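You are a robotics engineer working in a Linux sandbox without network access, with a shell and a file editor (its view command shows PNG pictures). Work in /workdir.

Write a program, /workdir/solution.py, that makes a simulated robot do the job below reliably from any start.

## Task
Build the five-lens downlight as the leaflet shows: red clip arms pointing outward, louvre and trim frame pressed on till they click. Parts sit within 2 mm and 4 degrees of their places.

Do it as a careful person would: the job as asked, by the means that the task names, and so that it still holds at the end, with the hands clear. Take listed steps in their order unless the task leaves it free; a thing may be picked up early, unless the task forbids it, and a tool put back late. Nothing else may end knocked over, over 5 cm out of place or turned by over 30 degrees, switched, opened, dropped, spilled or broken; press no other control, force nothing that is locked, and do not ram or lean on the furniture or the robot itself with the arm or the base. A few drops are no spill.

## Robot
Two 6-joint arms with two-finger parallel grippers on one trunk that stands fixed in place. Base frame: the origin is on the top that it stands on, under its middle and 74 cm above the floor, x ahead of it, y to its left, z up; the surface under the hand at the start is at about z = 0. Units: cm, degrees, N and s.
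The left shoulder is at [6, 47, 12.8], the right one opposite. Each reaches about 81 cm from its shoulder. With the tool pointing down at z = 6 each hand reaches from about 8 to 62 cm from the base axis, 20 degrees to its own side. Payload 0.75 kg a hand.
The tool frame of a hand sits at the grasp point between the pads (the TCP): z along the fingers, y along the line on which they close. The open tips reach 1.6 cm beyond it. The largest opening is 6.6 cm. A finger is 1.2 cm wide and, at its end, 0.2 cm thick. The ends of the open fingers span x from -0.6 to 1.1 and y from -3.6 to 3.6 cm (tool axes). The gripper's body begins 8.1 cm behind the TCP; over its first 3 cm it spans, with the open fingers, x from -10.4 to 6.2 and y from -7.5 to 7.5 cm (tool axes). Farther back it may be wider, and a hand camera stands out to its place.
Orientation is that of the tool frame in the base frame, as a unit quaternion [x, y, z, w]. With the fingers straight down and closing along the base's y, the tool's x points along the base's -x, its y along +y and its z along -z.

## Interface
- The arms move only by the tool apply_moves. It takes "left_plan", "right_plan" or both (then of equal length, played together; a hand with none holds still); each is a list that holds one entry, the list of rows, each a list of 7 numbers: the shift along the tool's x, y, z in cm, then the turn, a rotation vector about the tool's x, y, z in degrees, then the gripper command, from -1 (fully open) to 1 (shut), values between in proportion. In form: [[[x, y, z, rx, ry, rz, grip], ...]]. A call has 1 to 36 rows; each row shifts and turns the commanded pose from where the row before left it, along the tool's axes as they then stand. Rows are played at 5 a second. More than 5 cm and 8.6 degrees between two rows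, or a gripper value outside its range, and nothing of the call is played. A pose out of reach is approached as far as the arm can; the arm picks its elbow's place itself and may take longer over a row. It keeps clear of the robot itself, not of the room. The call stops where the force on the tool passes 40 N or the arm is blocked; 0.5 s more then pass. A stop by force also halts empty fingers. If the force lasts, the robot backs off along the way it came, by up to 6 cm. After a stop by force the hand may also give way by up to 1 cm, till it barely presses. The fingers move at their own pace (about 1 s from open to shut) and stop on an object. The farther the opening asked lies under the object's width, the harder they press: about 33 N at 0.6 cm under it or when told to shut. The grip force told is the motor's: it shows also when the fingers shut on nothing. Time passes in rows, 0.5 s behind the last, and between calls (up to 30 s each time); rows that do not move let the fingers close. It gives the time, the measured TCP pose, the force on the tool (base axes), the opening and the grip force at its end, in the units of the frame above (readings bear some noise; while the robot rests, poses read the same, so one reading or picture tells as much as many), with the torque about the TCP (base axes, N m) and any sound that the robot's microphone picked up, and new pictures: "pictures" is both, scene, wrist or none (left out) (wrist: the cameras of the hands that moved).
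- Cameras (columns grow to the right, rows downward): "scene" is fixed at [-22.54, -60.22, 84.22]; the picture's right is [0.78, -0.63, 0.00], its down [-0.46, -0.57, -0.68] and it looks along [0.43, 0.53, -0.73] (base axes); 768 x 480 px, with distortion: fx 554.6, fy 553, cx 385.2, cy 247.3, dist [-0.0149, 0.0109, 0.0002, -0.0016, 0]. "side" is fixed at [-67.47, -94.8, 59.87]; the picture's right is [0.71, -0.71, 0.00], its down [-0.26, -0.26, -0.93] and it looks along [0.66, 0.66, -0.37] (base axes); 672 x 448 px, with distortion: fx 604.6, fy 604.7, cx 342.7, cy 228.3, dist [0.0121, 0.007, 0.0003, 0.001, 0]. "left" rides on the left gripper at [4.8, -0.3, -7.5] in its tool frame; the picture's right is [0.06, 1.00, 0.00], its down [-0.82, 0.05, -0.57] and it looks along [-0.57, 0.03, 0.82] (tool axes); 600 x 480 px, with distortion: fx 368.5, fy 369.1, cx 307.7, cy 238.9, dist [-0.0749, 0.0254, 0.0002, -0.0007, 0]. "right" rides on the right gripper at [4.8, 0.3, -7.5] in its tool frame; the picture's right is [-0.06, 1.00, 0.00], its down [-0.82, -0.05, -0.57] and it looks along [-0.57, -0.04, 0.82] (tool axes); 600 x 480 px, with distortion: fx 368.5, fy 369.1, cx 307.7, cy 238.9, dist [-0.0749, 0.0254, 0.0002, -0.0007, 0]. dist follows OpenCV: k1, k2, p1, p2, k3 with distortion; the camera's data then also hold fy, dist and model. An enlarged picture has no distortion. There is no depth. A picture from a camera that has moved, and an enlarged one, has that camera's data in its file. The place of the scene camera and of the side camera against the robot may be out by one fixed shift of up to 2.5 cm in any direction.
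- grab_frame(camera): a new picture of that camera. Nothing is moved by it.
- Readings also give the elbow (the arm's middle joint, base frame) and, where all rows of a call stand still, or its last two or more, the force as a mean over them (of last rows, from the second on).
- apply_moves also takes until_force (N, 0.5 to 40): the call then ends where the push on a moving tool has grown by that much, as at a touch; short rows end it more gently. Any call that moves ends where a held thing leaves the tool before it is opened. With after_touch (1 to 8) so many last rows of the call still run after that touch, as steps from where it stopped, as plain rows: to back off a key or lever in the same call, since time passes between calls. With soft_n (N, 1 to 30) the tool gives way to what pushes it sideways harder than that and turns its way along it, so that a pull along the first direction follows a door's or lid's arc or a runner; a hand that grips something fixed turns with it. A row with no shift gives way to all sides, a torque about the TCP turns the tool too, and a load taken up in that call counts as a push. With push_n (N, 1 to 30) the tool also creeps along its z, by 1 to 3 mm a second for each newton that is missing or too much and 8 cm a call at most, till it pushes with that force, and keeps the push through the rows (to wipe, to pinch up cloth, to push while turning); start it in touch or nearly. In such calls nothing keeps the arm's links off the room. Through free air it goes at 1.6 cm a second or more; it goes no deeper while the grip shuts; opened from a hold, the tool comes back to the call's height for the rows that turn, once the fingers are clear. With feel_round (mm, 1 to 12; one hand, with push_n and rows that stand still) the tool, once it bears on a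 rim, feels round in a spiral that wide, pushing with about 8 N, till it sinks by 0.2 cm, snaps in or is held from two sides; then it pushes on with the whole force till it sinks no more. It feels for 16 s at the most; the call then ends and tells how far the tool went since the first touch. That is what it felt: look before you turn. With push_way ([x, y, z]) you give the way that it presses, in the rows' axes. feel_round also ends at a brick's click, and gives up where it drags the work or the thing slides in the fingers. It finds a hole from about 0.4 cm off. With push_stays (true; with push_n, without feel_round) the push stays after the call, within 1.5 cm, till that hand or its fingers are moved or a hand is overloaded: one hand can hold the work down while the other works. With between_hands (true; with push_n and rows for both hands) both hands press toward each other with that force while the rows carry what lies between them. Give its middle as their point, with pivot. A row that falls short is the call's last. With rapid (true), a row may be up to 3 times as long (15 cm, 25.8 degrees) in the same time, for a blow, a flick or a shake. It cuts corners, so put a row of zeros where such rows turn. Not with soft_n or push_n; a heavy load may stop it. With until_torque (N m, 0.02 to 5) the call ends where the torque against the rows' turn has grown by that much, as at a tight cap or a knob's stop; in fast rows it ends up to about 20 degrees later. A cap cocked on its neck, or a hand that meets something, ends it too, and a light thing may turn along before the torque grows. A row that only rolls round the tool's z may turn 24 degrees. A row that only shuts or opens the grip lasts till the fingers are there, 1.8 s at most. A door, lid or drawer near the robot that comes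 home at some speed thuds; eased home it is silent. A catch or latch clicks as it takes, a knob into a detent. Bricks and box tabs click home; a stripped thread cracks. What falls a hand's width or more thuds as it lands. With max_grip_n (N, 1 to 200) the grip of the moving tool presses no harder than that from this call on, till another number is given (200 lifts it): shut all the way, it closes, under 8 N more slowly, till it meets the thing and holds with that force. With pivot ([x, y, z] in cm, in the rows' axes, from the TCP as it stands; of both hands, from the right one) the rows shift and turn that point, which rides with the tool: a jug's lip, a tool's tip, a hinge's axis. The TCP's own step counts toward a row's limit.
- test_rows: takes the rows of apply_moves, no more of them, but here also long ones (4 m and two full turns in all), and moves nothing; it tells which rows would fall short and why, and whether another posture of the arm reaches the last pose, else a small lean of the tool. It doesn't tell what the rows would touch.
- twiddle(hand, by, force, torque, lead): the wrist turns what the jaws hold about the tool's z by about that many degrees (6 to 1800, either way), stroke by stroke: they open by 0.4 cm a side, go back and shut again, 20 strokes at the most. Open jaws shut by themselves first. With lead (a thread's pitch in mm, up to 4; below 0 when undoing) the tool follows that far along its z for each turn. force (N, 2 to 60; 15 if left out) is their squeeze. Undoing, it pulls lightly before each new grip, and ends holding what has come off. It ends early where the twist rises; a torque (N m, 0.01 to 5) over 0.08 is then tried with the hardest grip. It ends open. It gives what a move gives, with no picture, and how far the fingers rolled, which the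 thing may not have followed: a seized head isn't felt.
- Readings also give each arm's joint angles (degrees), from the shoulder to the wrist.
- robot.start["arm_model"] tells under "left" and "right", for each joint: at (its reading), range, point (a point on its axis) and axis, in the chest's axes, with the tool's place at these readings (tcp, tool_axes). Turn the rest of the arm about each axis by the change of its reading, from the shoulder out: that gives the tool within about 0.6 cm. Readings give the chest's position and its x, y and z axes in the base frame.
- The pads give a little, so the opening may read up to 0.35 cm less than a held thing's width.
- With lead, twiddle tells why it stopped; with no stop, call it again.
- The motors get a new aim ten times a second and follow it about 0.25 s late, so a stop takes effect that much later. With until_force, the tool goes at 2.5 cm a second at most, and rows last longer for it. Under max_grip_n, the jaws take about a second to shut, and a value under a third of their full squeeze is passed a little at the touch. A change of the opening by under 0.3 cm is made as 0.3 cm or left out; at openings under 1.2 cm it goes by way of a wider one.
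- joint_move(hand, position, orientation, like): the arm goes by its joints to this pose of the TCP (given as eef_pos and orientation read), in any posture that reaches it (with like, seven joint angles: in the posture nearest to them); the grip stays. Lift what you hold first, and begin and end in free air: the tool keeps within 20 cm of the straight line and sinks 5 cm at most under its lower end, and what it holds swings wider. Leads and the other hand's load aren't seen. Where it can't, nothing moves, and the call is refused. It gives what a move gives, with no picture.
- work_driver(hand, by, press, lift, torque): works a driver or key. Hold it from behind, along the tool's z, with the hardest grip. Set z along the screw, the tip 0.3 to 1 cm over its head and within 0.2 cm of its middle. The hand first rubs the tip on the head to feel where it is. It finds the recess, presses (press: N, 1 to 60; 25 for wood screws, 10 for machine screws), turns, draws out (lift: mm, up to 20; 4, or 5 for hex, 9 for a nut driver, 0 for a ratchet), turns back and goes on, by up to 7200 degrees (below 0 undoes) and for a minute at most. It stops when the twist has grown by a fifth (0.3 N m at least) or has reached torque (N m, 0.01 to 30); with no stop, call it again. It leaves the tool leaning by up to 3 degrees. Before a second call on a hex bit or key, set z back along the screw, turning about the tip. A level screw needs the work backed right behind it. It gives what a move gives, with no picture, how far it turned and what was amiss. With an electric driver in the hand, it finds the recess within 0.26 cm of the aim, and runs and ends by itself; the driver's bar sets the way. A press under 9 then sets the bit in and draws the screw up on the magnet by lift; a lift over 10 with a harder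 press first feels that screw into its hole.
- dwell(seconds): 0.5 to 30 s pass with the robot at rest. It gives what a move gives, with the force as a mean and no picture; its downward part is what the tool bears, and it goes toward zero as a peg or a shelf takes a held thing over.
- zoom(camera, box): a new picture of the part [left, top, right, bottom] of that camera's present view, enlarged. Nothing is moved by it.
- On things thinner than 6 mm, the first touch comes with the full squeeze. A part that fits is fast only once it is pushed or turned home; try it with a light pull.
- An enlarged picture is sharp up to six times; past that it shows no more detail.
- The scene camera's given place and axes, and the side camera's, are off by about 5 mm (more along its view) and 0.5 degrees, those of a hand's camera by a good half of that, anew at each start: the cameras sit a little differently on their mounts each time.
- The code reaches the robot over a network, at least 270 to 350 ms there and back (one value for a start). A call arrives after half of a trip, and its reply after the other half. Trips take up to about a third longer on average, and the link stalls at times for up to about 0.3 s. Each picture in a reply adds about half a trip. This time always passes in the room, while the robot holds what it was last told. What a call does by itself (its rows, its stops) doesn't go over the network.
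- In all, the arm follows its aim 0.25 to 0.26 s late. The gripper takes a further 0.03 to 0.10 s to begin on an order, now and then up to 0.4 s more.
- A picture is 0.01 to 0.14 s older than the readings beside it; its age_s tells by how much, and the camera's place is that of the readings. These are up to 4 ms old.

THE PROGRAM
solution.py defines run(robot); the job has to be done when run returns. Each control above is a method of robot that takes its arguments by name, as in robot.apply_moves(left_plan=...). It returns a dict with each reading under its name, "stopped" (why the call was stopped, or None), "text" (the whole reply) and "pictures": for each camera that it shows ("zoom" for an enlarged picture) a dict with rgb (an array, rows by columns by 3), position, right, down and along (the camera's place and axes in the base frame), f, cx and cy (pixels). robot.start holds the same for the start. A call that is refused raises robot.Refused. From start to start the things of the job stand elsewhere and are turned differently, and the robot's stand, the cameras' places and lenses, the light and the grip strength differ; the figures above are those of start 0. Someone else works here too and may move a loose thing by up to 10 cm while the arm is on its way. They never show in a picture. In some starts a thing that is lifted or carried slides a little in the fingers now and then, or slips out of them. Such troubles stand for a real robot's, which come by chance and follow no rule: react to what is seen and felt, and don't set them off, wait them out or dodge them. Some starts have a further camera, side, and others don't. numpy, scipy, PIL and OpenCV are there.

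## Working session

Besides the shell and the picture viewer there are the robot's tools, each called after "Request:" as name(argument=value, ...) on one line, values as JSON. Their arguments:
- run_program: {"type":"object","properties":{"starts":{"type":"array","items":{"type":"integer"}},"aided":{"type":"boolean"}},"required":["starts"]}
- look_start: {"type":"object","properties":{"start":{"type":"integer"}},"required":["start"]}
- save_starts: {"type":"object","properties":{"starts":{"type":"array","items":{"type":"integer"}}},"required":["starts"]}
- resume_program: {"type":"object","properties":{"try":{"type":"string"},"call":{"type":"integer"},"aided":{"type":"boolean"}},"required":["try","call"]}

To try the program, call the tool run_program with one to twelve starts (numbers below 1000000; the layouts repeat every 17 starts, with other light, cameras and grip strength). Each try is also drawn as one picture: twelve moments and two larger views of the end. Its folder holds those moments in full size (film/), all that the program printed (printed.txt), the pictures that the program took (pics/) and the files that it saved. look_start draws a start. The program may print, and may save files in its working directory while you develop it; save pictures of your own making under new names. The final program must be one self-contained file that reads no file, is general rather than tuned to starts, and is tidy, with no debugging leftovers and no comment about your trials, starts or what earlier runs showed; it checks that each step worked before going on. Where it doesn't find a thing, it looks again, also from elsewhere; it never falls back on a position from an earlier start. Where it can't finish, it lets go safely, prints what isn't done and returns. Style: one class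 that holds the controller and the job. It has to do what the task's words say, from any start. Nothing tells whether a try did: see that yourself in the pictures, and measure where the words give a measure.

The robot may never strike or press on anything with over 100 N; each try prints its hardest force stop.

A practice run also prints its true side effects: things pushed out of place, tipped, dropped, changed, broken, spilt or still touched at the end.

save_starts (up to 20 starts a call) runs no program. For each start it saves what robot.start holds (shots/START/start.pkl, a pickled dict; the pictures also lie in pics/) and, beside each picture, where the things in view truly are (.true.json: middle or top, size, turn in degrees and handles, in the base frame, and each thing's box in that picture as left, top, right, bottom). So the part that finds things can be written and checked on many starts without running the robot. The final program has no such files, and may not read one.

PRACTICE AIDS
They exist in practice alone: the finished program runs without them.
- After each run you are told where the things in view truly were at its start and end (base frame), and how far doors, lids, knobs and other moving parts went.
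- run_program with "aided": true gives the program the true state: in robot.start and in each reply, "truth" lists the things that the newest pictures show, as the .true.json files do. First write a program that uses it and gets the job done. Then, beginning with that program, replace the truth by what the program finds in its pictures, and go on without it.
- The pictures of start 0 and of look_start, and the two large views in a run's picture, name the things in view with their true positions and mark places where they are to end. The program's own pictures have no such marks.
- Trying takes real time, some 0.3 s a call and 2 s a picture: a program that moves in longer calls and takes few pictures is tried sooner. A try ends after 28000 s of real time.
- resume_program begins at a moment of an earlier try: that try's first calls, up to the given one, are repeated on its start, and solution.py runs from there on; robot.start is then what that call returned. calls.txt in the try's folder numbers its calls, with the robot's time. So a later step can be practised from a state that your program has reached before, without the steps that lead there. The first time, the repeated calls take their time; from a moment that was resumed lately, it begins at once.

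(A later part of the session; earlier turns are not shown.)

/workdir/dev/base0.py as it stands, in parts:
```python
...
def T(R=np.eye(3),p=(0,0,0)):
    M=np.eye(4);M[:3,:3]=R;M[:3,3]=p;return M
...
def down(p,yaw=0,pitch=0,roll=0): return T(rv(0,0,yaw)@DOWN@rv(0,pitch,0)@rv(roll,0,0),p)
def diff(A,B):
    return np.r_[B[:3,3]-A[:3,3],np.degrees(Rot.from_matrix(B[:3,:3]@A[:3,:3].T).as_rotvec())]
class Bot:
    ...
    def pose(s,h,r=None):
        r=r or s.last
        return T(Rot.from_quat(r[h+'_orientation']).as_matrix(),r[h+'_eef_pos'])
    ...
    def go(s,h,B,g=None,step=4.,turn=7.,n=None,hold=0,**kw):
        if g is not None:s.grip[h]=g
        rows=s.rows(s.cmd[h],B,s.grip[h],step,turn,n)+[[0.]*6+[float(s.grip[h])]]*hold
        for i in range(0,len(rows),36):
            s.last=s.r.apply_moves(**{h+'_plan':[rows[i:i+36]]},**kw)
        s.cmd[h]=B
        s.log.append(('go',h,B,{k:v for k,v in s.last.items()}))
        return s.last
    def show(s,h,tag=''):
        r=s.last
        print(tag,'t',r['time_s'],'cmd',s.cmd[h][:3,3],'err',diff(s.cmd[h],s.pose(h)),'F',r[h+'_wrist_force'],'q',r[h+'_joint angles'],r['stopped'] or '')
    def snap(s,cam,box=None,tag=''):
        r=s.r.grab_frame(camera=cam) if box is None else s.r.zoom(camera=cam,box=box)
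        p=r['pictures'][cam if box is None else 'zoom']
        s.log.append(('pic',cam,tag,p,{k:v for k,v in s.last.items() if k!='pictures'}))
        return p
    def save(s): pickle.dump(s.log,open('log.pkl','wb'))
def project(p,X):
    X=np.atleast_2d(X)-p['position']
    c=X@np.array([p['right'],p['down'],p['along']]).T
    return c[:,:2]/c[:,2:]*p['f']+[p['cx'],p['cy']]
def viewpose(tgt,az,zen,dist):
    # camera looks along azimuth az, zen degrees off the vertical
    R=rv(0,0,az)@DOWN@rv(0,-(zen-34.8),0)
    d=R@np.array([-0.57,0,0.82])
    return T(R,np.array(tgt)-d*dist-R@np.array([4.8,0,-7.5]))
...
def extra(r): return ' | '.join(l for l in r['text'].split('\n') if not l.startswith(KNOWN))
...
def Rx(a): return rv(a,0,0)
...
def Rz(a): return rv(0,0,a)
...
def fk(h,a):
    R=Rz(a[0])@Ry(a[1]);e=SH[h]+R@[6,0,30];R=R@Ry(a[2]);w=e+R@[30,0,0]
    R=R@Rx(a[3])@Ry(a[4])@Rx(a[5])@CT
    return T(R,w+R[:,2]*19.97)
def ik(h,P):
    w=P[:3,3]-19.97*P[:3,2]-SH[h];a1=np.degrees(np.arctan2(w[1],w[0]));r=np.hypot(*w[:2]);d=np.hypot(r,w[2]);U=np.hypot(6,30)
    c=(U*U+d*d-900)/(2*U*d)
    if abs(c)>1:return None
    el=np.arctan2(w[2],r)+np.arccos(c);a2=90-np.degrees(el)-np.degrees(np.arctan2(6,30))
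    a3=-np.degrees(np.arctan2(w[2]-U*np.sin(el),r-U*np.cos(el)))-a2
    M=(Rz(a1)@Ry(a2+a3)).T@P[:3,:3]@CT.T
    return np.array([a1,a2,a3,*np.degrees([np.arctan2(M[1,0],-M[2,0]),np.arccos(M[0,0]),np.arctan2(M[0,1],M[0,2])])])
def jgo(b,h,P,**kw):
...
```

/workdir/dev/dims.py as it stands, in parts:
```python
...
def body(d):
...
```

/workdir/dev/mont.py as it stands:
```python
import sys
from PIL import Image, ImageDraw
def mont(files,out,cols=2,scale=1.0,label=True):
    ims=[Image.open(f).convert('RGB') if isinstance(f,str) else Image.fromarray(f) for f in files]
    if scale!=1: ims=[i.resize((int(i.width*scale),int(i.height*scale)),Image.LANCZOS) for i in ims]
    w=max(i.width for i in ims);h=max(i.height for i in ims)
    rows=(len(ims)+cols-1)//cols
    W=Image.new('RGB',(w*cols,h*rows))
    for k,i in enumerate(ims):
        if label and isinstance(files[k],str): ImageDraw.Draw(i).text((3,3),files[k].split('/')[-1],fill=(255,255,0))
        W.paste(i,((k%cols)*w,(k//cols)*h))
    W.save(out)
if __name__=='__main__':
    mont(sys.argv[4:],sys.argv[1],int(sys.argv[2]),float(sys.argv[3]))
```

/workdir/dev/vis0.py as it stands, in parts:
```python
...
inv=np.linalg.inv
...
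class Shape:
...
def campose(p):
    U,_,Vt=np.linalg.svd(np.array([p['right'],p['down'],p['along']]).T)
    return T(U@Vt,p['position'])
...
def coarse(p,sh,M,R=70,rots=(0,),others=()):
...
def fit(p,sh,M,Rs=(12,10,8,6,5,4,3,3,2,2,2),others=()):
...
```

View /workdir/v/a.png

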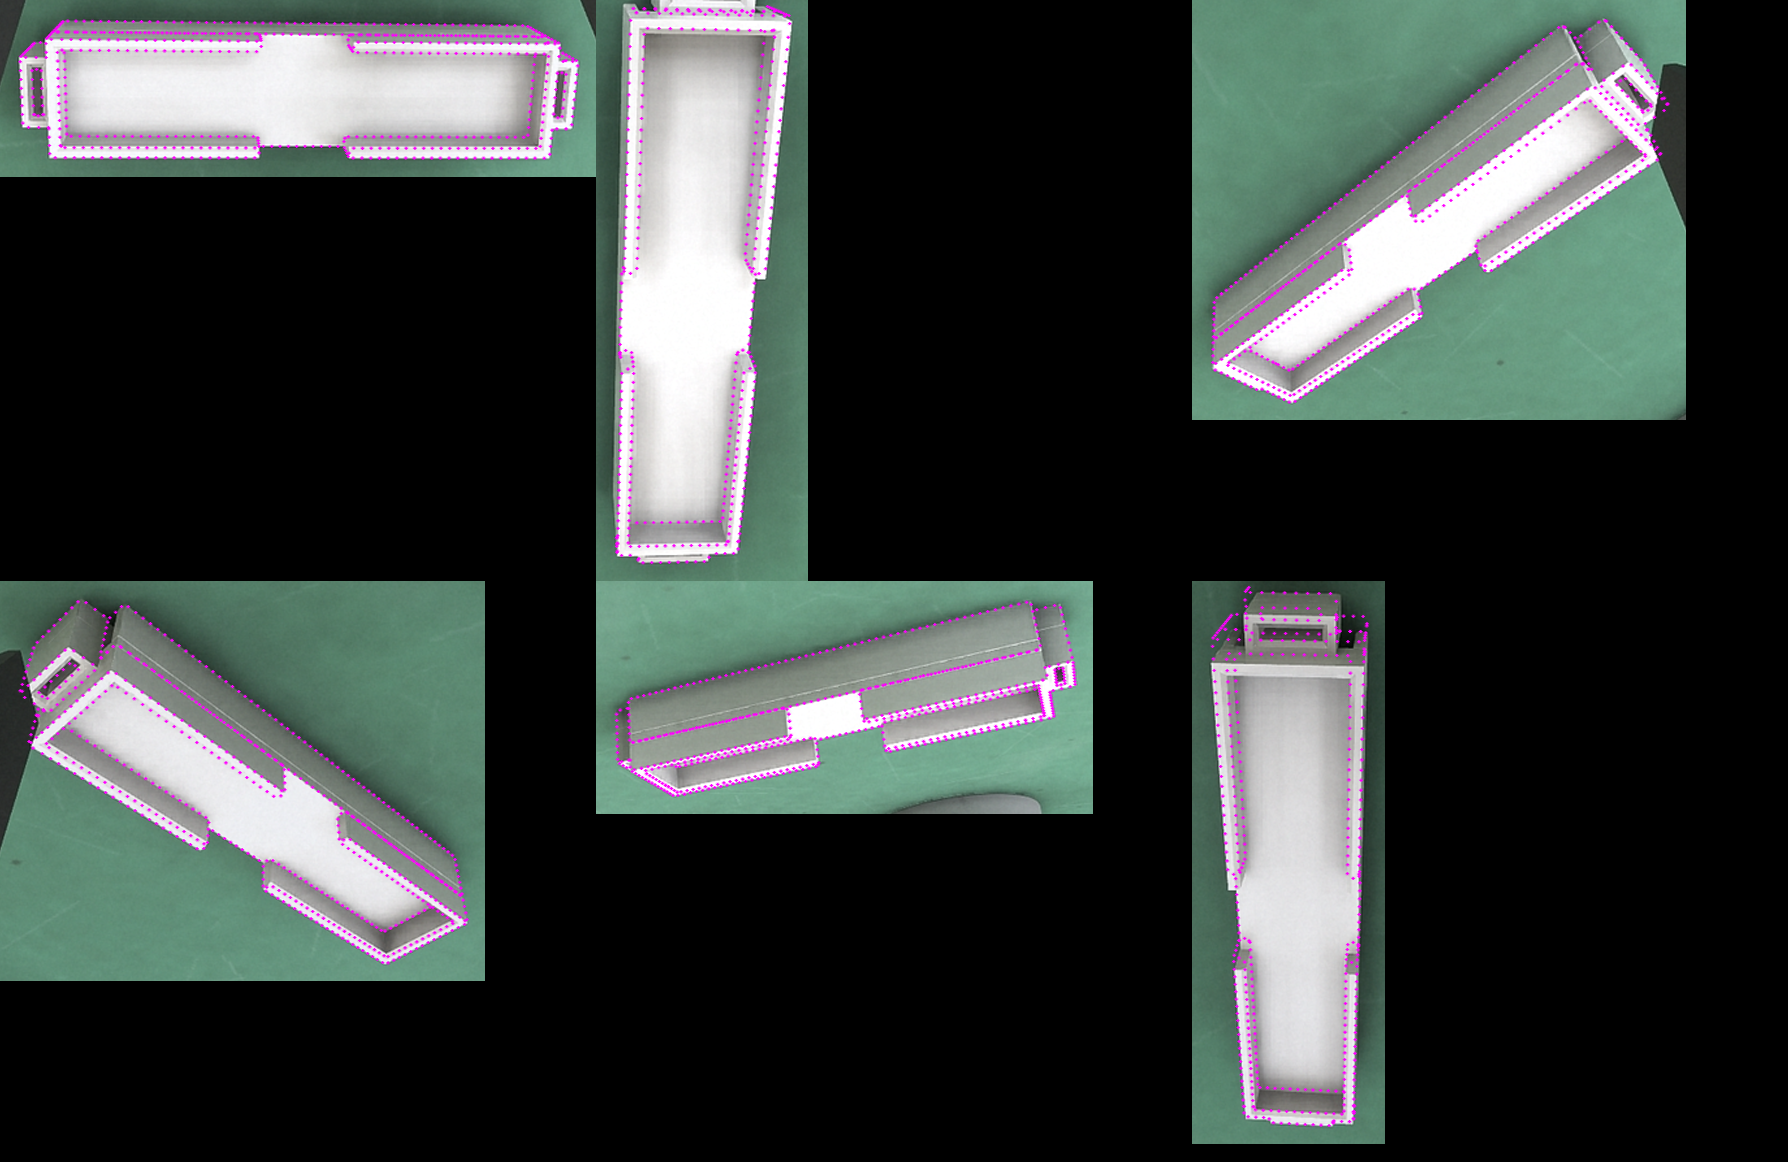

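```bash
cd /workdir; cat dev/base0.py > solution.py; cat >> solution.py <<'E'
def run(robot):
    b=Bot(robot)
    L='left';R='right'
    def zoom(h,tgt,zb,tag):
        p=b.snap(h,tag=tag)
        u,v=np.clip(project(p,tgt)[0],[zb*1.25,zb],[600-zb*1.25,480-zb])
        b.snap(h,[int(u-zb*1.25),int(v-zb),int(u+zb*1.25),int(v+zb)],tag=tag)
    def views(h,name,tgt,lst,zb=None):
        for az,zen,dist in lst:
            P=viewpose(tgt,az,zen,dist)
            a=ik(h,P)
            if a is None or P[2,3]<4 or a[4]<12: print('skip',name,az,zen,a);continue
            U=b.cmd[h].copy();U[2,3]=max(U[2,3],12);b.go(h,U)
            U=P.copy();U[2,3]=max(U[2,3],12)
            if not jgo(b,h,U): continue
            b.go(h,P,hold=2)
            if extra(b.last):print('   ',extra(b.last))
            zoom(h,tgt,zb,name)
    try:
        jgo(b,L,down([36,47,22]))
        views(L,'board',[26.5,24.2,1.7],[(-90,10,22),(-50,35,22),(0,15,22)],125)
        jgo(b,L,down([36,47,22]))
        c=np.array([12.5,-20.2,2.2])+7.3*np.array([np.cos(np.radians(30)),np.sin(np.radians(30)),0])
        views(R,'end',c,[(120,5,14),(170,45,16),(30,8,14)],60)
        # pick the louvre and the trim, show them to the left hand
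        for name,pos,yaw,z in(('louvre',[35.7,-9.8],-19,2.6),('trim',[35.2,-23.3],-6,1.7)):
            b.go(R,T(b.cmd[R][:3,:3],[*b.cmd[R][:2,3],12]))
            jgo(b,R,down([*pos,12],yaw));P=down([pos[0]-.2,pos[1],z],yaw);b.go(R,P,hold=2,step=2)
            Q=P.copy();Q[:3,3]-=diff(P,b.pose(R))[:3];b.go(R,Q,hold=2);b.show(R,name);b.snap(R,tag='pre'+name)
            b.go(R,Q,g=1,hold=5);print(b.last['right_finger_gap'],b.last['right_grasp_force'],extra(b.last));b.snap(R,tag='grip'+name)
            b.go(R,down([*pos,14],yaw));b.snap(R,tag='held'+name)
            jgo(b,R,T(Rx(55)@down([0,0,0],0)[:3,:3],[28,-5,20]));b.show(R,name)
            for az,zen in((-90,75),(-70,85)):
                jgo(b,L,viewpose([28,-5,20],az,zen,24));zoom(L,[28,-4,19],125,'under'+name)
            zoom(L,[33,-4,19],60,'under'+name)
            jgo(b,L,down([36,47,22]))
            jgo(b,R,down([*pos,12],yaw));b.go(R,Q,hold=2,step=2);b.go(R,Q,g=-1,hold=5)
    finally: b.save()
E

```

```text
(no output)
```

Request:
run_program(starts=[9])

```text
start 9: the program ran to its end; ended at 145 s after 77 calls; force stops 0; side effects: none; picture: runs/007_start9/film.png
truly, at the start (base frame, cm): narrow downlight body middle [12.5, -20.2, 1.4], turned 30.0 degrees; wide led board middle [26.5, 24.2, 1.7], turned -90.0 degrees; lens carrier middle [22.2, -34.9, 0.7], turned -169.0 degrees; cone lens middle [23.0, 39.0, 0.8], turned -12.0 degrees; cone lens middle [29.6, -3.0, 0.8], turned -169.0 degrees; cone lens middle [30.2, 4.1, 0.8], turned -143.0 degrees; cone lens middle [13.5, 2.2, 0.8], turned 41.0 degrees; cone lens middle [19.8, -0.7, 0.8], turned -142.0 degrees; spring clip middle [43.5, 37.1, 0.3], turned 128.0 degrees; spring clip middle [39.7, 19.4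, 0.3], turned -5.0 degrees; glare louvre middle [35.7, -9.8, 1.3], turned 161.0 degrees; trim frame middle [35.2, -23.3, 0.6], turned -6.0 degrees; leaflet middle [56.4, 1.6, 13.3], turned -88.0 degrees; kitting board middle [26.5, 24.2, 1.0], turned -90.0 degrees
truly, at the end (base frame, cm): narrow downlight body middle [12.5, -20.2, 1.4], turned 30.0 degrees; wide led board middle [26.5, 24.2, 1.7], turned -90.0 degrees; lens carrier middle [22.2, -34.9, 0.7], turned -169.0 degrees; cone lens middle [23.0, 39.0, 0.8], turned -12.0 degrees; cone lens middle [29.6, -3.0, 0.8], turned -169.0 degrees; cone lens middle [30.2, 4.1, 0.8], turned -143.0 degrees; cone lens middle [13.5, 2.2, 0.8], turned 41.0 degrees; cone lens middle [19.8, -0.7, 0.8], turned -142.0 degrees; spring clip middle [43.5, 37.1, 0.3], turned 128.0 degrees; spring clip middle [39.7, 19.4, 0.3], turned -5.0 degrees; glare louvre middle [36.0, -9.6, 1.3], turned 159.0 degrees; trim frame middle [35.5, -23.0, 0.6], turned -7.0 degrees; leaflet middle [56.4, 1.6, 13.3], turned -88.0 degrees; kitting board middle [26.5, 24.2, 1.0], turned -90.0 degrees
louvre t 69.0 cmd [33.57 -9.81  0.78] err [ 2.02  0.43  1.83  3.39 -1.96 -6.07] F [1.4, 0.1, 1.9] q [51.7, 29.0, 0.0, 88.0, 0.4, 59.1, 76.6] 
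3.38 33.0 
louvre t 78.9 cmd [28. -5. 20.] err [ 1.71 -0.09  0.91  2.24 -1.08 -6.12] F [5.4, 7.6, -0.2] q [49.2, -0.9, 0.0, 112.9, 62.9, 31.9, 9.8] 
trim t 111.5 cmd [ 34.72 -23.42   0.68] err [ 0.42  0.23  1.21  3.67 -2.38 -6.3 ] F [1.1, -1.8, 7.9] q [38.6, 13.5, 0.0, 115.2, 1.7, 47.1, 49.8] 
5.38 33.1 
trim t 121.3 cmd [28. -5. 20.] err [ 1.92 -0.3   0.75  2.34 -1.23 -6.33] F [6.8, 5.9, 0.8] q [48.8, -0.9, 0.0, 113.2, 63.7, 32.0, 8.8]
```

```bash
cd /workdir; R=$(ls -d runs/* | tail -1); python3 dev/mont.py v/a.png 3 0.95 $(ls $R/pics/*zoom.png | tail -9)
```

```text
(no output)
```

View /workdir/v/a.png

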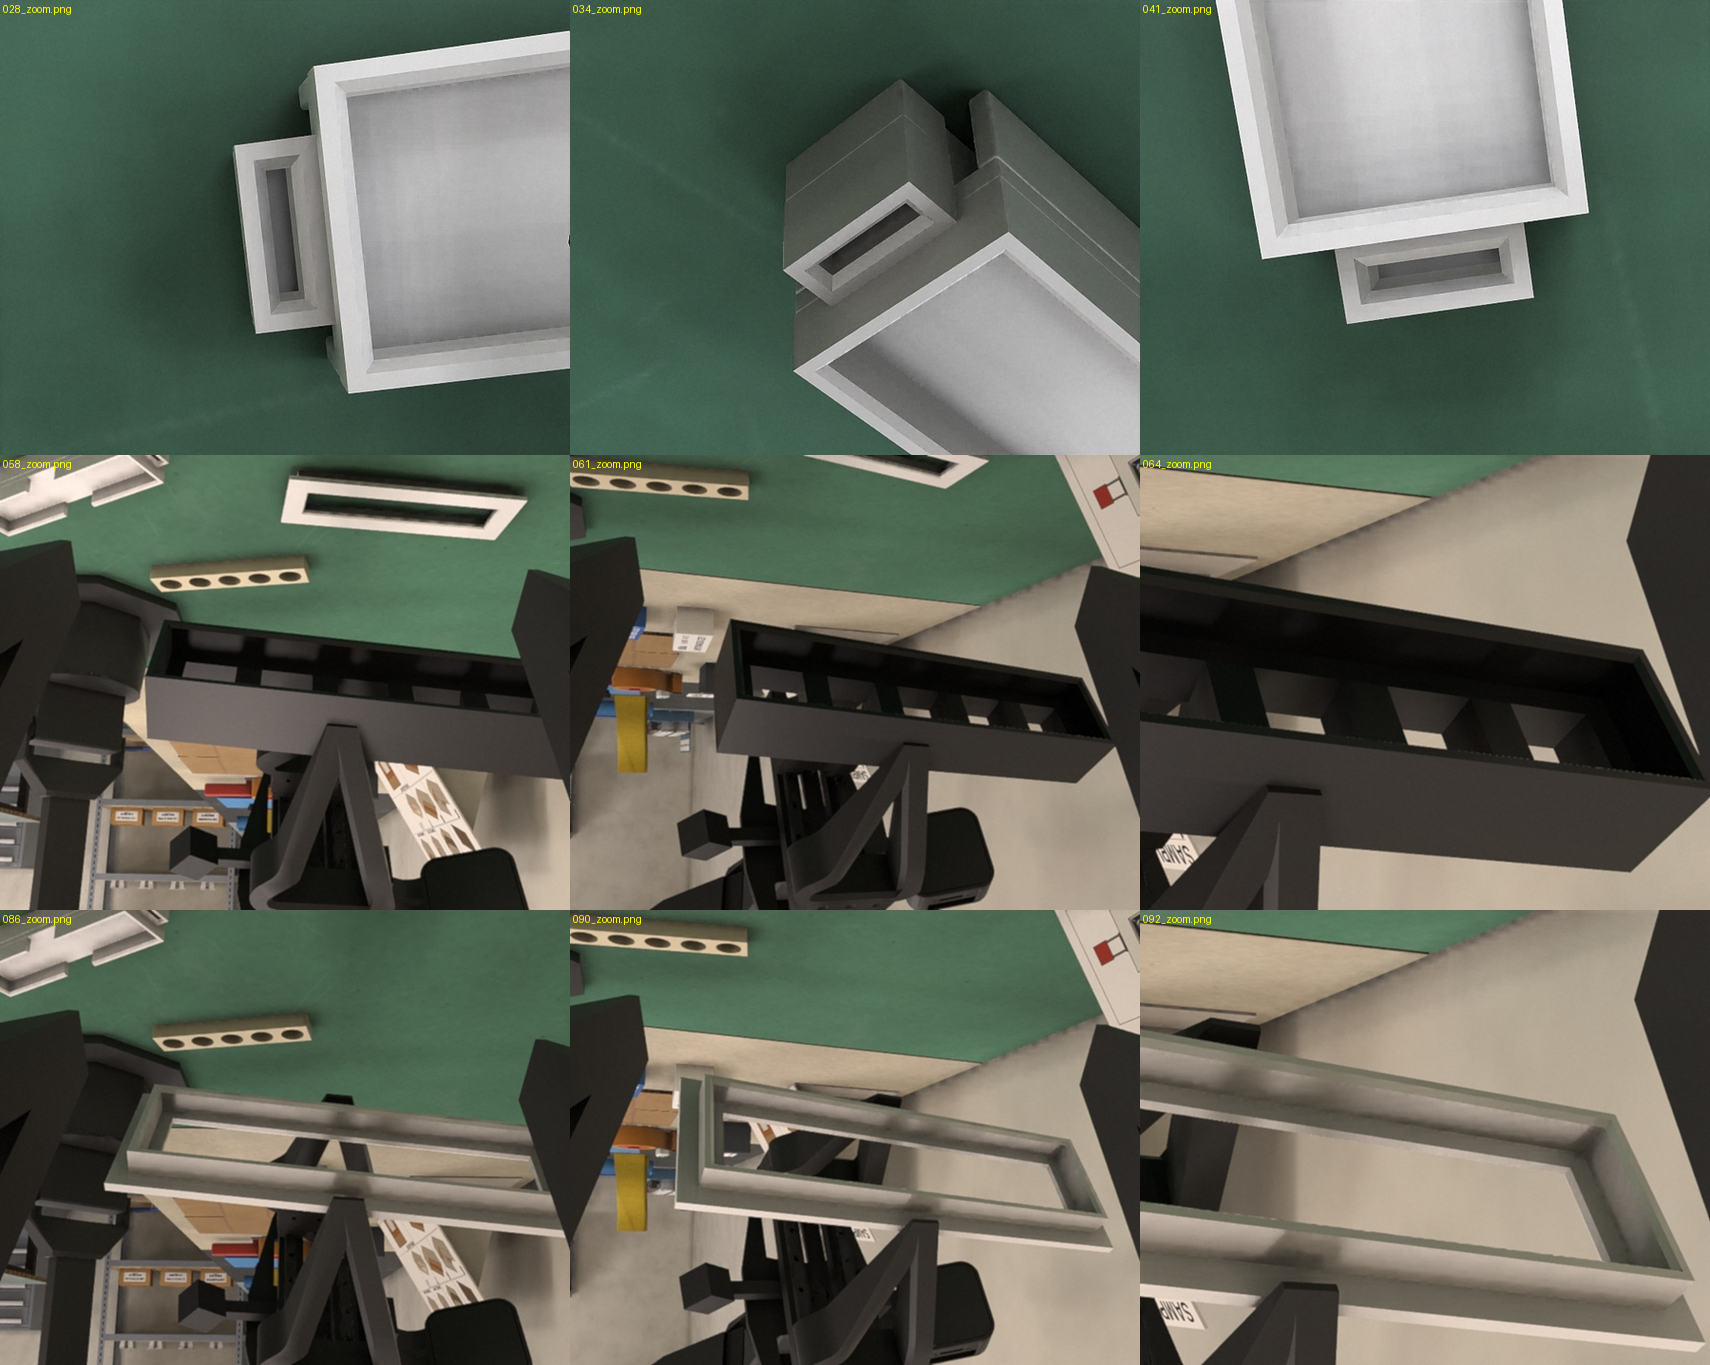

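```bash
cd /workdir; cat dev/base0.py > solution.py; cat >> solution.py <<'E'
def run(robot):
    b=Bot(robot)
    L='left';R='right'
    try:
        jgo(b,R,down([36,-47,22]));jgo(b,L,down([36,47,22]))
        for h,P in((L,down([21,-1,12],-4)),(R,down([20,-2,12],4))):
            jgo(b,h,P);a0=ik(h,P)
            amp=np.array([1,1,1.3,2.5,1.5,1.])
            seq=np.r_[np.arange(0,1,.125),np.arange(1,-1,-.125),np.arange(-1,1,.125),np.arange(1,-.01,-.125)]
            for k,t in enumerate(seq):
                b.go(h,fk(h,a0+amp*t*[1,1,-1,1,1,1]),n=1,hold=1)
                if extra(b.last):print(extra(b.last))
                if k%2==0:b.snap(h,tag='sweep')
            jgo(b,h,down([36,47 if h==L else -47,22]))
    finally: b.save()
E

```

```text
(no output)
```

Request:
run_program(starts=[17])

```text
start 17: the program ran to its end; ended at 186 s after 154 calls; force stops 0; side effects: none; picture: runs/008_start17/film.png
truly, at the start (base frame, cm): narrow downlight body middle [19.3, -1.9, 1.4], turned -176.0 degrees; wide led board middle [21.5, 24.2, 1.7], turned -90.0 degrees; lens carrier middle [-2.5, -23.9, 0.7], turned 152.0 degrees; cone lens middle [33.3, 24.7, 0.8], turned -153.0 degrees; cone lens middle [7.9, 21.8, 0.8], turned -21.0 degrees; cone lens middle [14.9, 16.2, 1.4], turned 179.0 degrees; cone lens middle [9.2, 16.6, 0.8], turned -97.0 degrees; cone lens middle [35.4, -5.0, 0.8], turned -3.0 degrees; spring clip middle [31.1, 44.5, 0.3], turned 49.0 degrees; spring clip middle [30.6, 14.2, 1.1], turned 173.0 degrees; glare louvre middle [9.2, -9.7, 1.3], turned -2.0 degrees; trim frame middle [25.9, -16.0, 0.6], turned -78.0 degrees; kitting board middle [21.5, 24.2, 1.0], turned -90.0 degrees
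truly, at the end (base frame, cm): narrow downlight body middle [19.3, -1.9, 1.4], turned -176.0 degrees; wide led board middle [21.5, 24.2, 1.7], turned -90.0 degrees; lens carrier middle [-2.5, -23.9, 0.7], turned 152.0 degrees; cone lens middle [33.3, 24.7, 0.8], turned -153.0 degrees; cone lens middle [7.9, 21.8, 0.8], turned -21.0 degrees; cone lens middle [14.9, 16.2, 1.4], turned 179.0 degrees; cone lens middle [9.2, 16.6, 0.8], turned -97.0 degrees; cone lens middle [35.4, -5.0, 0.8], turned -3.0 degrees; spring clip middle [31.1, 44.5, 0.3], turned 49.0 degrees; spring clip middle [30.6, 14.2, 1.1], turned 173.0 degrees; glare louvre middle [9.2, -9.7, 1.3], turned -2.0 degrees; trim frame middle [25.9, -16.0, 0.6], turned -78.0 degrees; kitting board middle [21.5, 24.2, 1.0], turned -90.0 degrees
```

```bash
cd /workdir; cat > dev/plot.py <<'E'
import numpy as np,cv2
def plot(series,title='',size=(400,300)):
    W,H=size;im=np.full((H,W,3),255,np.uint8)
    xs=np.concatenate([s[0] for s in series]);ys=np.concatenate([s[1] for s in series])
    x0,x1,y0,y1=xs.min(),xs.max(),ys.min(),ys.max();x1+=1e-9;y1+=1e-9
    cols=[(255,0,0),(0,140,0),(0,0,255),(200,0,200),(0,160,160),(0,0,0)]
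    for k,(x,y) in enumerate(series):
        p=np.c_[50+(np.array(x)-x0)/(x1-x0)*(W-60),H-25-(np.array(y)-y0)/(y1-y0)*(H-50)].astype(np.int32)
        cv2.polylines(im,[p],False,cols[k%6],1,cv2.LINE_AA)
        for q in p:cv2.circle(im,tuple(map(int,q)),2,cols[k%6],-1)
    for t,pos in((title,(60,14)),('%.2f'%y1,(0,30)),('%.2f'%y0,(0,H-25)),('%.2f'%x0,(40,H-5)),('%.2f'%x1,(W-50,H-5))):cv2.putText(im,t,pos,0,0.45,(0,0,0),1,cv2.LINE_AA)
    return im
E
cat > dev/an1.py <<'E'
from dims import *
from base0 import ik,fk
from plot import plot
import glob
log=pickle.load(open(sorted(glob.glob('runs/*'))[-1]+'/log.pkl','rb'))
d=dict(L=14.4,W=3.4,H=2.78,floor=1.72,iL=13.9,iW=2.9,notch=2.6,s0=7.5,s1=7.76,sW=1.4,kW=2.06,kH=2.06,kL=8.08)
sh=Shape(body(d));Wp=T(Rz(-176),[19.3,-1.9,0]);ims=[];ims2=[]
for h in('left','right'):
    g=[e for e in log if e[0]=='go' and e[1]==h]
    c=np.array([ik(h,e[2]) for e in g]);q=np.array([ik(h,T(Rot.from_quat(e[3][h+'_orientation']).as_matrix(),e[3][h+'_eef_pos'])) for e in g])
    ims+=[plot([(c[:,j]-c[0,j],q[:,j]-c[:,j])],h+' q-c vs c, j%d'%j,(300,220)) for j in range(6)]
    M=None;E=[];prev=None
    for e in log:
        if e[0]=='pic' and e[1]==h:
            p=e[3];C=campose(p)
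            M=coarse(p,sh,inv(C)@Wp,rots=(-6,-3,0,3,6),R=60) if M is None else inv(C)@prev
            M,_=fit(p,sh,M);prev=C@M
            tool=T(Rot.from_quat(e[4][h+'_orientation']).as_matrix(),e[4][h+'_eef_pos'])
            E.append(diff(Wp,prev))
    E=np.array(E);print(h,E.mean(0),E.std(0))
    ims2+=[plot([(np.arange(len(E)),E[:,j])],h+' body seen, %d'%j,(300,220)) for j in range(6)]
mont(ims+ims2,'v/a.png',6)
E
python3 dev/an1.py
```

```text
left [ 0.73  0.71 -0.6   1.44 -0.89  1.29] [0.02 0.02 0.02 0.13 0.09 0.05]
right [ 0.41 -0.22  0.03 -1.6  -1.15  0.49] [0.01 0.02 0.02 0.07 0.07 0.02]
```

View /workdir/v/a.png

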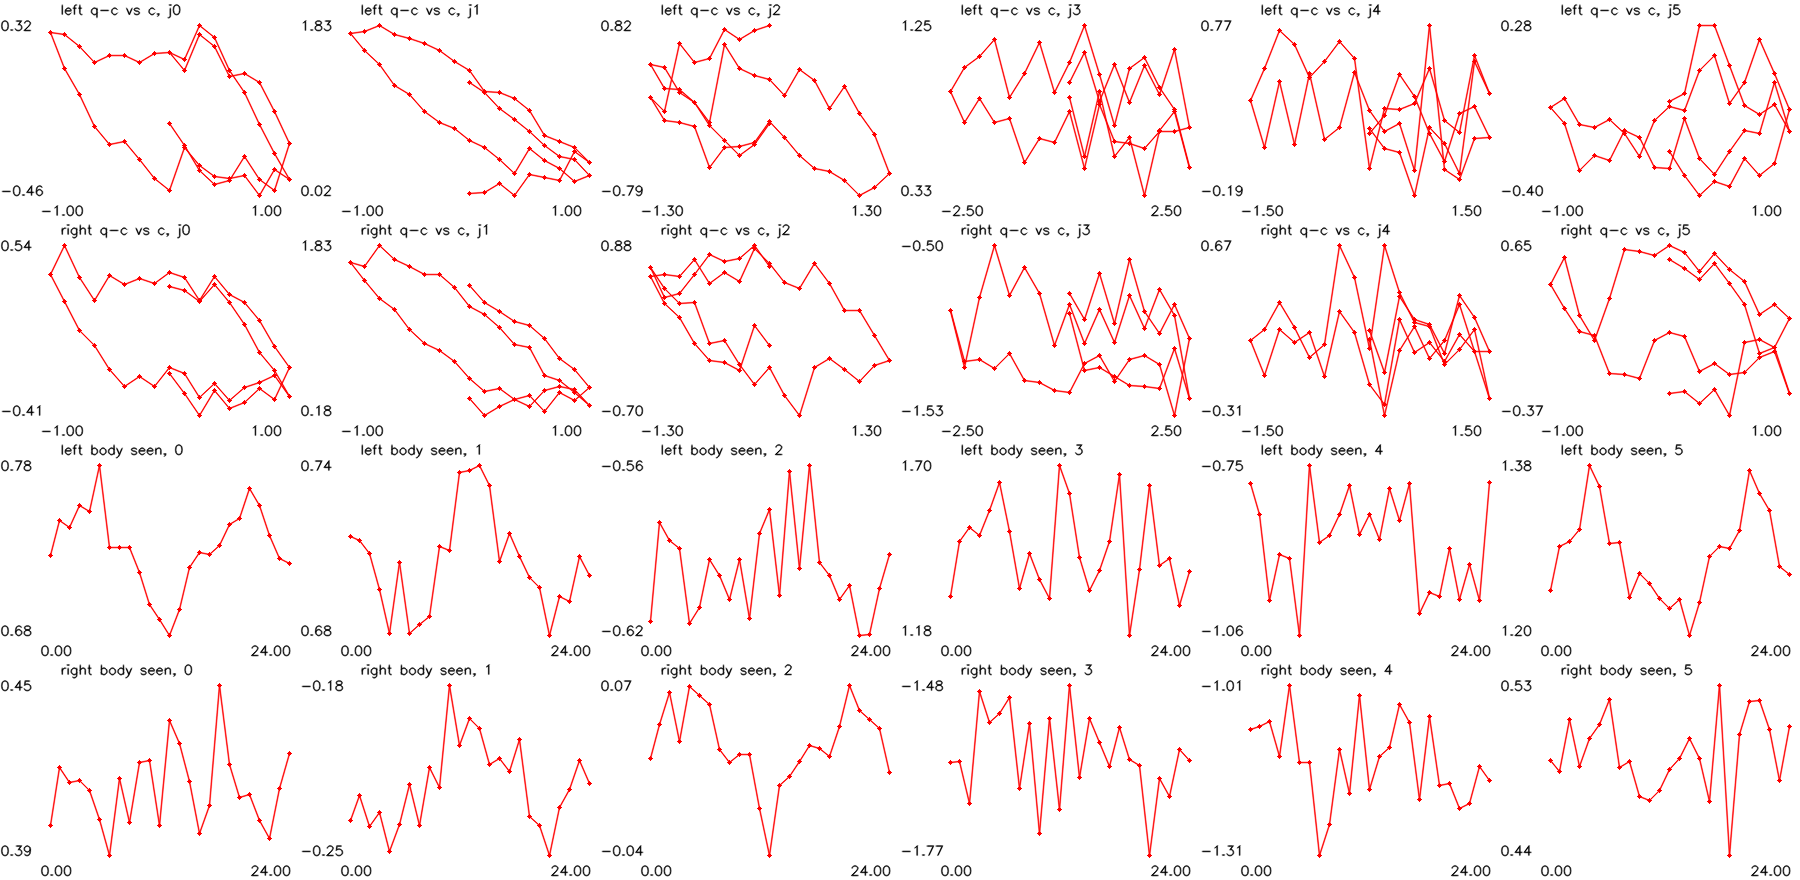

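```bash
cd /workdir; cat dev/base0.py > solution.py; cat >> solution.py <<'E'
def run(robot):
    b=Bot(robot)
    L='left';R='right'
    try:
        jgo(b,R,down([36,-47,22]));h=L
        jgo(b,h,down([24,2,12],-70))
        for k in range(40): b.go(h,down([24,2,12],-70+0.1*k),n=1,hold=1)
        for k in range(40): b.go(h,down([24+.03*k,2,12],-66),n=1,hold=1)
        for k in range(40): b.go(h,down([25.2,2,12],-66,0.07*k),n=1,hold=1)
        for k in range(40): b.go(h,down([25.2,2,12],-66,2.8,0.07*k),n=1,hold=1)
    finally: b.save()
E
cat > dev/an2.py <<'E'
from dims import *
from base0 import ik,fk
from plot import plot
import glob
log=pickle.load(open(sorted(glob.glob('runs/*'))[-1]+'/log.pkl','rb'));ims=[]
h='left'
for k in range(4):
    g=log[40*k:40*k+40]
    P=[T(Rot.from_quat(e[3][h+'_orientation']).as_matrix(),e[3][h+'_eef_pos']) for e in g]
    c=np.array([ik(h,e[2]) for e in g]);q=np.array([ik(h,p) for p in P]);n=np.arange(40)
    ims+=[plot([(n,q[:,j]-q[0,j]),(n,c[:,j]-c[0,j])],'q,c j%d'%j,(300,220)) for j in (0,3,4,5)]
    ims+=[plot([(n,np.array([e[3]['left_wrist_force'][j] for e in g])) for j in range(3)],'F',(300,220))]
    ims+=[plot([(n,np.array([e[3]['left_eef_pos'][j]-g[0][3]['left_eef_pos'][j] for e in g])) for j in range(3)],'pos',(300,220))]
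mont(ims,'v/a.png',6)
E
```

```text
(no output)
```

Request:
run_program(starts=[17])

```text
start 17: the program ran to its end; ended at 215 s after 162 calls; force stops 0; side effects: none; picture: runs/009_start17/film.png
truly, at the start (base frame, cm): narrow downlight body middle [19.3, -1.9, 1.4], turned -176.0 degrees; wide led board middle [21.5, 24.2, 1.7], turned -90.0 degrees; lens carrier middle [-2.5, -23.9, 0.7], turned 152.0 degrees; cone lens middle [33.3, 24.7, 0.8], turned -153.0 degrees; cone lens middle [7.9, 21.8, 0.8], turned -21.0 degrees; cone lens middle [14.9, 16.2, 1.4], turned 179.0 degrees; cone lens middle [9.2, 16.6, 0.8], turned -97.0 degrees; cone lens middle [35.4, -5.0, 0.8], turned -3.0 degrees; spring clip middle [31.1, 44.5, 0.3], turned 49.0 degrees; spring clip middle [30.6, 14.2, 1.1], turned 173.0 degrees; glare louvre middle [9.2, -9.7, 1.3], turned -2.0 degrees; trim frame middle [25.9, -16.0, 0.6], turned -78.0 degrees; kitting board middle [21.5, 24.2, 1.0], turned -90.0 degrees
truly, at the end (base frame, cm): narrow downlight body middle [19.3, -1.9, 1.4], turned -176.0 degrees; wide led board middle [21.5, 24.2, 1.7], turned -90.0 degrees; lens carrier middle [-2.5, -23.9, 0.7], turned 152.0 degrees; cone lens middle [33.3, 24.7, 0.8], turned -153.0 degrees; cone lens middle [7.9, 21.8, 0.8], turned -21.0 degrees; cone lens middle [14.9, 16.2, 1.4], turned 179.0 degrees; cone lens middle [9.2, 16.6, 0.8], turned -97.0 degrees; cone lens middle [35.4, -5.0, 0.8], turned -3.0 degrees; spring clip middle [31.1, 44.5, 0.3], turned 49.0 degrees; spring clip middle [30.6, 14.2, 1.1], turned 173.0 degrees; glare louvre middle [9.2, -9.7, 1.3], turned -2.0 degrees; trim frame middle [25.9, -16.0, 0.6], turned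 -78.0 degrees; kitting board middle [21.5, 24.2, 1.0], turned -90.0 degrees; leaflet middle [51.2, -1.3, 13.3], turned -92.0 degrees
```

```bash
cd /workdir; python3 dev/an2.py
```

```text
(no output)
```

View /workdir/v/a.png

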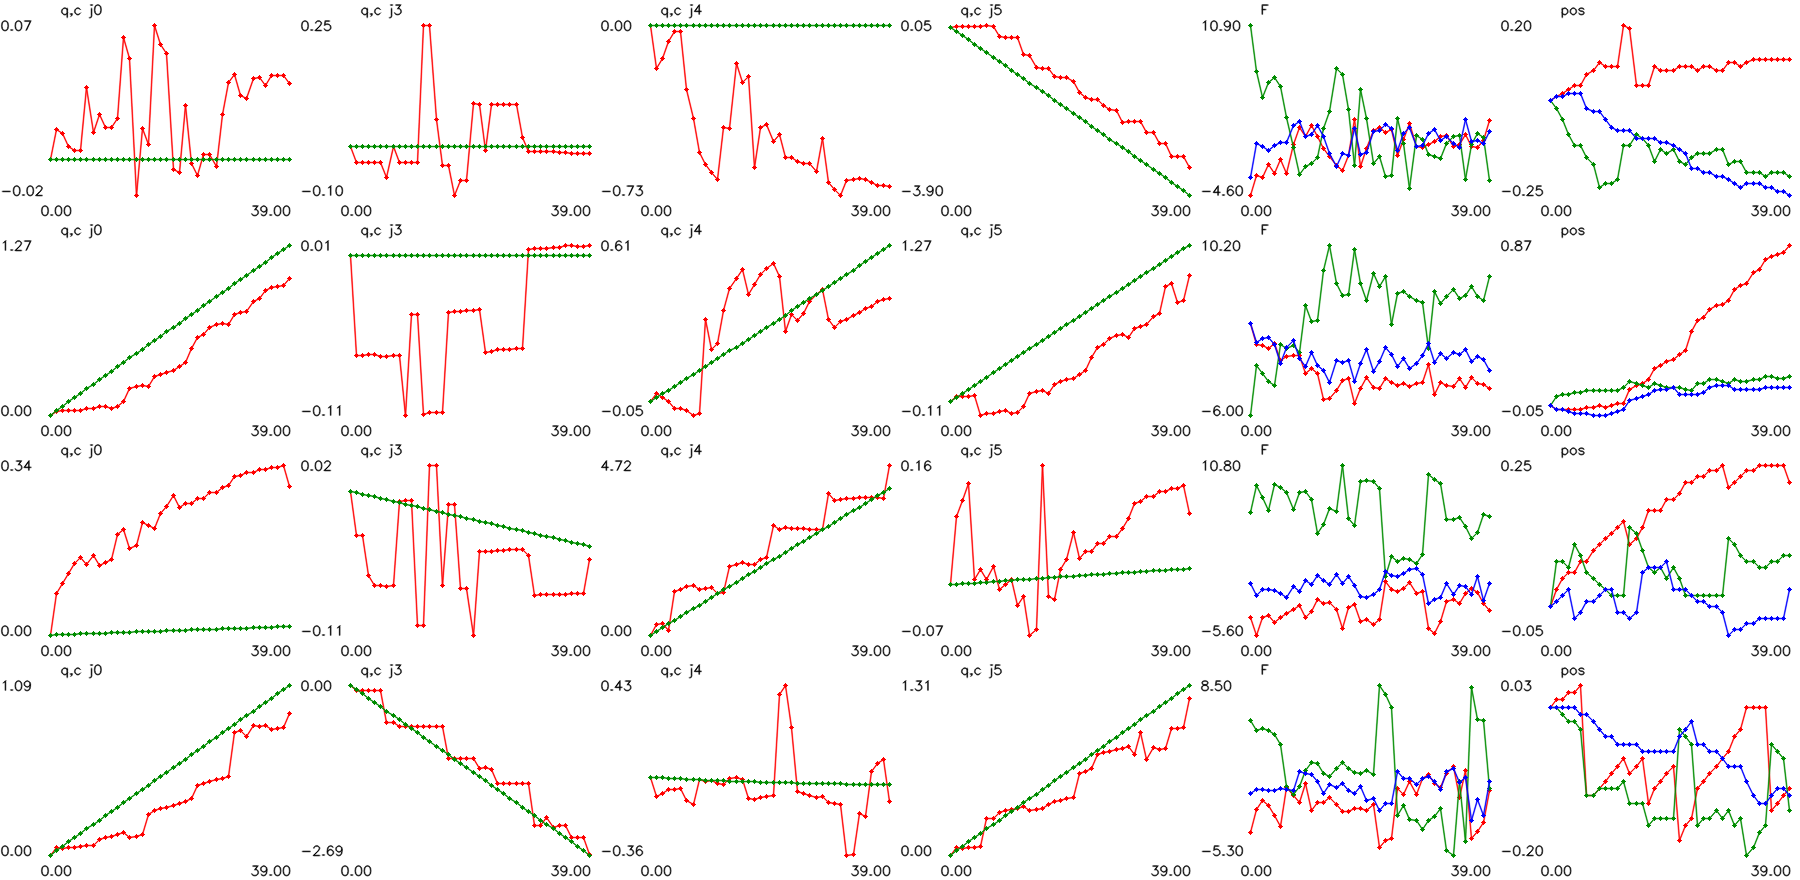

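```bash
cd /workdir; cat > dev/an3.py <<'E'
from dims import *
from base0 import ik,fk
import glob
np.set_printoptions(precision=2,suppress=True,linewidth=200)
log=pickle.load(open('runs/009_start17/log.pkl','rb'));h='left'
P=[T(Rot.from_quat(e[3][h+'_orientation']).as_matrix(),e[3][h+'_eef_pos']) for e in log]
C=[e[2] for e in log]
q=np.array([e[3]['left_joint angles'] for e in log]);c=np.array([ik(h,p) for p in C]);y=q[:,5]-c[:,4]
def hyp(kind,R,k):
    r=Rot.from_matrix(R)
    if kind=='rv':return Rot.from_rotvec(np.round(r.as_rotvec()/k)*k).as_matrix()
    if kind=='q':return Rot.from_quat(np.round(r.as_quat()/k)*k).as_matrix()
    if kind=='m':
        U,_,V=np.linalg.svd(np.round(R/k)*k);return U@V
    if kind=='e':return Rot.from_euler('xyz',np.round(r.as_euler('xyz')/k)*k).as_matrix()
for kind in('rv','q','m','e'):
    for k in(.02,.01,.005,np.radians(1),np.radians(.5)):
        c2=np.array([ik(h,T(hyp(kind,p[:3,:3],k),p[:3,3])) for p in C])
        print(kind,round(k,4),[round(np.corrcoef(np.diff(y[s:s+40]),np.diff((c2-c)[s:s+40,4])+1e-9*np.random.randn(39))[0,1],2) for s in(0,40,80,120)])
for s in(0,40,80,120): print(q[s:s+40,5]);print(q[s:s+40,4])
E
python3 dev/an3.py
```

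```text
rv 0.02 [np.float64(0.0), np.float64(-0.24), np.float64(0.2), np.float64(-0.0)]
rv 0.01 [np.float64(0.31), np.float64(0.24), np.float64(-0.0), np.float64(-0.12)]
rv 0.005 [np.float64(-0.19), np.float64(0.24), np.float64(-0.22), np.float64(0.04)]
rv 0.0175 [np.float64(0.03), np.float64(-0.24), np.float64(-0.15), np.float64(-0.09)]
rv 0.0087 [np.float64(0.02), np.float64(-0.24), np.float64(-0.0), np.float64(0.1)]
q 0.02 [np.float64(0.23), np.float64(0.24), np.float64(0.32), np.float64(0.0)]
q 0.01 [np.float64(0.02), np.float64(-0.08), np.float64(-0.14), np.float64(-0.27)]
q 0.005 [np.float64(-0.08), np.float64(-0.33), np.float64(-0.12), np.float64(0.05)]
q 0.0175 [np.float64(0.03), np.float64(0.11), np.float64(-0.05), np.float64(0.0)]
q 0.0087 [np.float64(-0.02), np.float64(0.24), np.float64(-0.14), np.float64(-0.08)]
m 0.02 [np.float64(0.01), np.float64(-0.13), np.float64(-0.12), np.float64(0.0)]
m 0.01 [np.float64(0.22), np.float64(-0.0), np.float64(0.06), np.float64(-0.1)]
m 0.005 [np.float64(0.16), np.float64(-0.09), np.float64(-0.09), np.float64(0.08)]
m 0.0175 [np.float64(-0.14), np.float64(-0.01), np.float64(-0.15), np.float64(-0.04)]
m 0.0087 [np.float64(-0.05), np.float64(-0.04), np.float64(0.28), np.float64(0.0)]
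e 0.02 [np.float64(0.08), np.float64(0.24), np.float64(-0.1), np.float64(-0.12)]
e 0.01 [np.float64(-0.08), np.float64(0.24), np.float64(0.25), np.float64(0.11)]
e 0.005 [np.float64(0.01), np.float64(0.24), np.float64(-0.03), np.float64(0.14)]
e 0.0175 [np.float64(0.42), np.float64(0.0), np.float64(-0.15), np.float64(-0.1)]
e 0.0087 [np.float64(0.06), np.float64(-0.22), np.float64(0.12), np.float64(-0.01)]
[81.3 81.3 81.2 81.2 81.1 81.1 81.1 81.  80.7 80.7 80.7 80.7 80.8 80.9 81.2 81.2 81.1 80.9 81.  81.  81.  80.9 80.8 80.8 80.8 80.9 80.8 80.8 80.8 80.7 80.7 80.7 80.7 80.7 80.7 80.7 80.7 80.7 80.7
 80.6]
[-0.7 -0.7 -0.7 -0.7 -0.7 -0.7 -0.7 -0.7 -0.7 -0.7 -0.7 -0.7 -1.  -1.  -0.8 -0.8 -0.8 -0.8 -0.8 -0.8 -0.8 -0.8 -0.8 -0.8 -0.8 -0.8 -0.8 -0.8 -0.8 -0.8 -0.8 -0.8 -0.8 -0.8 -0.8 -0.8 -0.8 -0.8 -0.8
 -0.8]
[80.5 80.5 80.5 80.5 80.5 80.5 80.5 80.5 80.5 80.7 80.7 80.7 80.8 80.9 80.9 80.9 80.9 80.9 80.9 80.9 80.9 80.9 80.9 80.9 80.9 80.9 80.9 80.9 80.9 80.9 80.9 80.9 80.9 80.9 80.9 80.9 80.9 80.9 80.9
 80.9]
[-0.8 -0.8 -0.8 -0.8 -0.8 -0.8 -0.8 -0.8 -0.8 -0.8 -0.8 -0.8 -0.8 -0.8 -0.8 -0.8 -0.8 -0.8 -0.8 -0.8 -0.8 -0.8 -0.8 -0.8 -0.8 -0.8 -0.8 -0.8 -0.8 -0.8 -0.8 -0.8 -0.8 -0.8 -0.8 -0.8 -0.8 -0.8 -0.8
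 -0.8]
[80.9 81.1 81.2 81.2 82.2 82.2 82.2 82.2 82.2 82.2 82.2 82.2 82.2 82.9 82.8 83.  82.9 82.9 83.  83.  83.9 83.9 83.8 83.8 83.8 83.8 83.8 83.8 83.8 84.7 84.7 84.7 84.7 84.7 84.7 84.7 84.7 84.7 84.8
 85.7]
[-0.8 -0.8 -0.8 -0.8 -0.8 -0.8 -0.8 -0.8 -0.8 -0.8 -0.8 -0.8 -0.8 -0.8 -0.8 -0.8 -0.8 -0.8 -0.8 -0.8 -0.8 -0.8 -0.8 -0.8 -0.8 -0.8 -0.8 -0.8 -0.8 -0.8 -0.8 -0.8 -0.8 -0.8 -0.8 -0.8 -0.8 -0.8 -0.8
 -0.8]
[85.7 85.7 85.7 85.7 85.7 85.7 85.6 85.6 85.6 85.6 85.6 85.6 85.6 85.6 85.6 85.6 85.6 85.6 85.6 85.6 85.6 86.  86.  86.  85.7 85.7 85.6 85.6 85.6 85.6 85.6 85.5 85.3 85.3 85.4 85.4 85.8 85.8 85.8
 85.6]
[-0.8 -0.8 -0.8 -0.8 -0.8 -0.8 -0.2 -0.2 -0.2 -0.2 -0.2 -0.2 -0.1 -0.1 -0.1 -0.1  0.4  0.4  0.4  0.3  0.3  0.6  0.6  0.6  0.8  0.8  0.8  0.8  0.8  0.8  1.4  1.4  1.4  1.4  1.4  1.4  1.6  1.6  1.6
  1.9]
```

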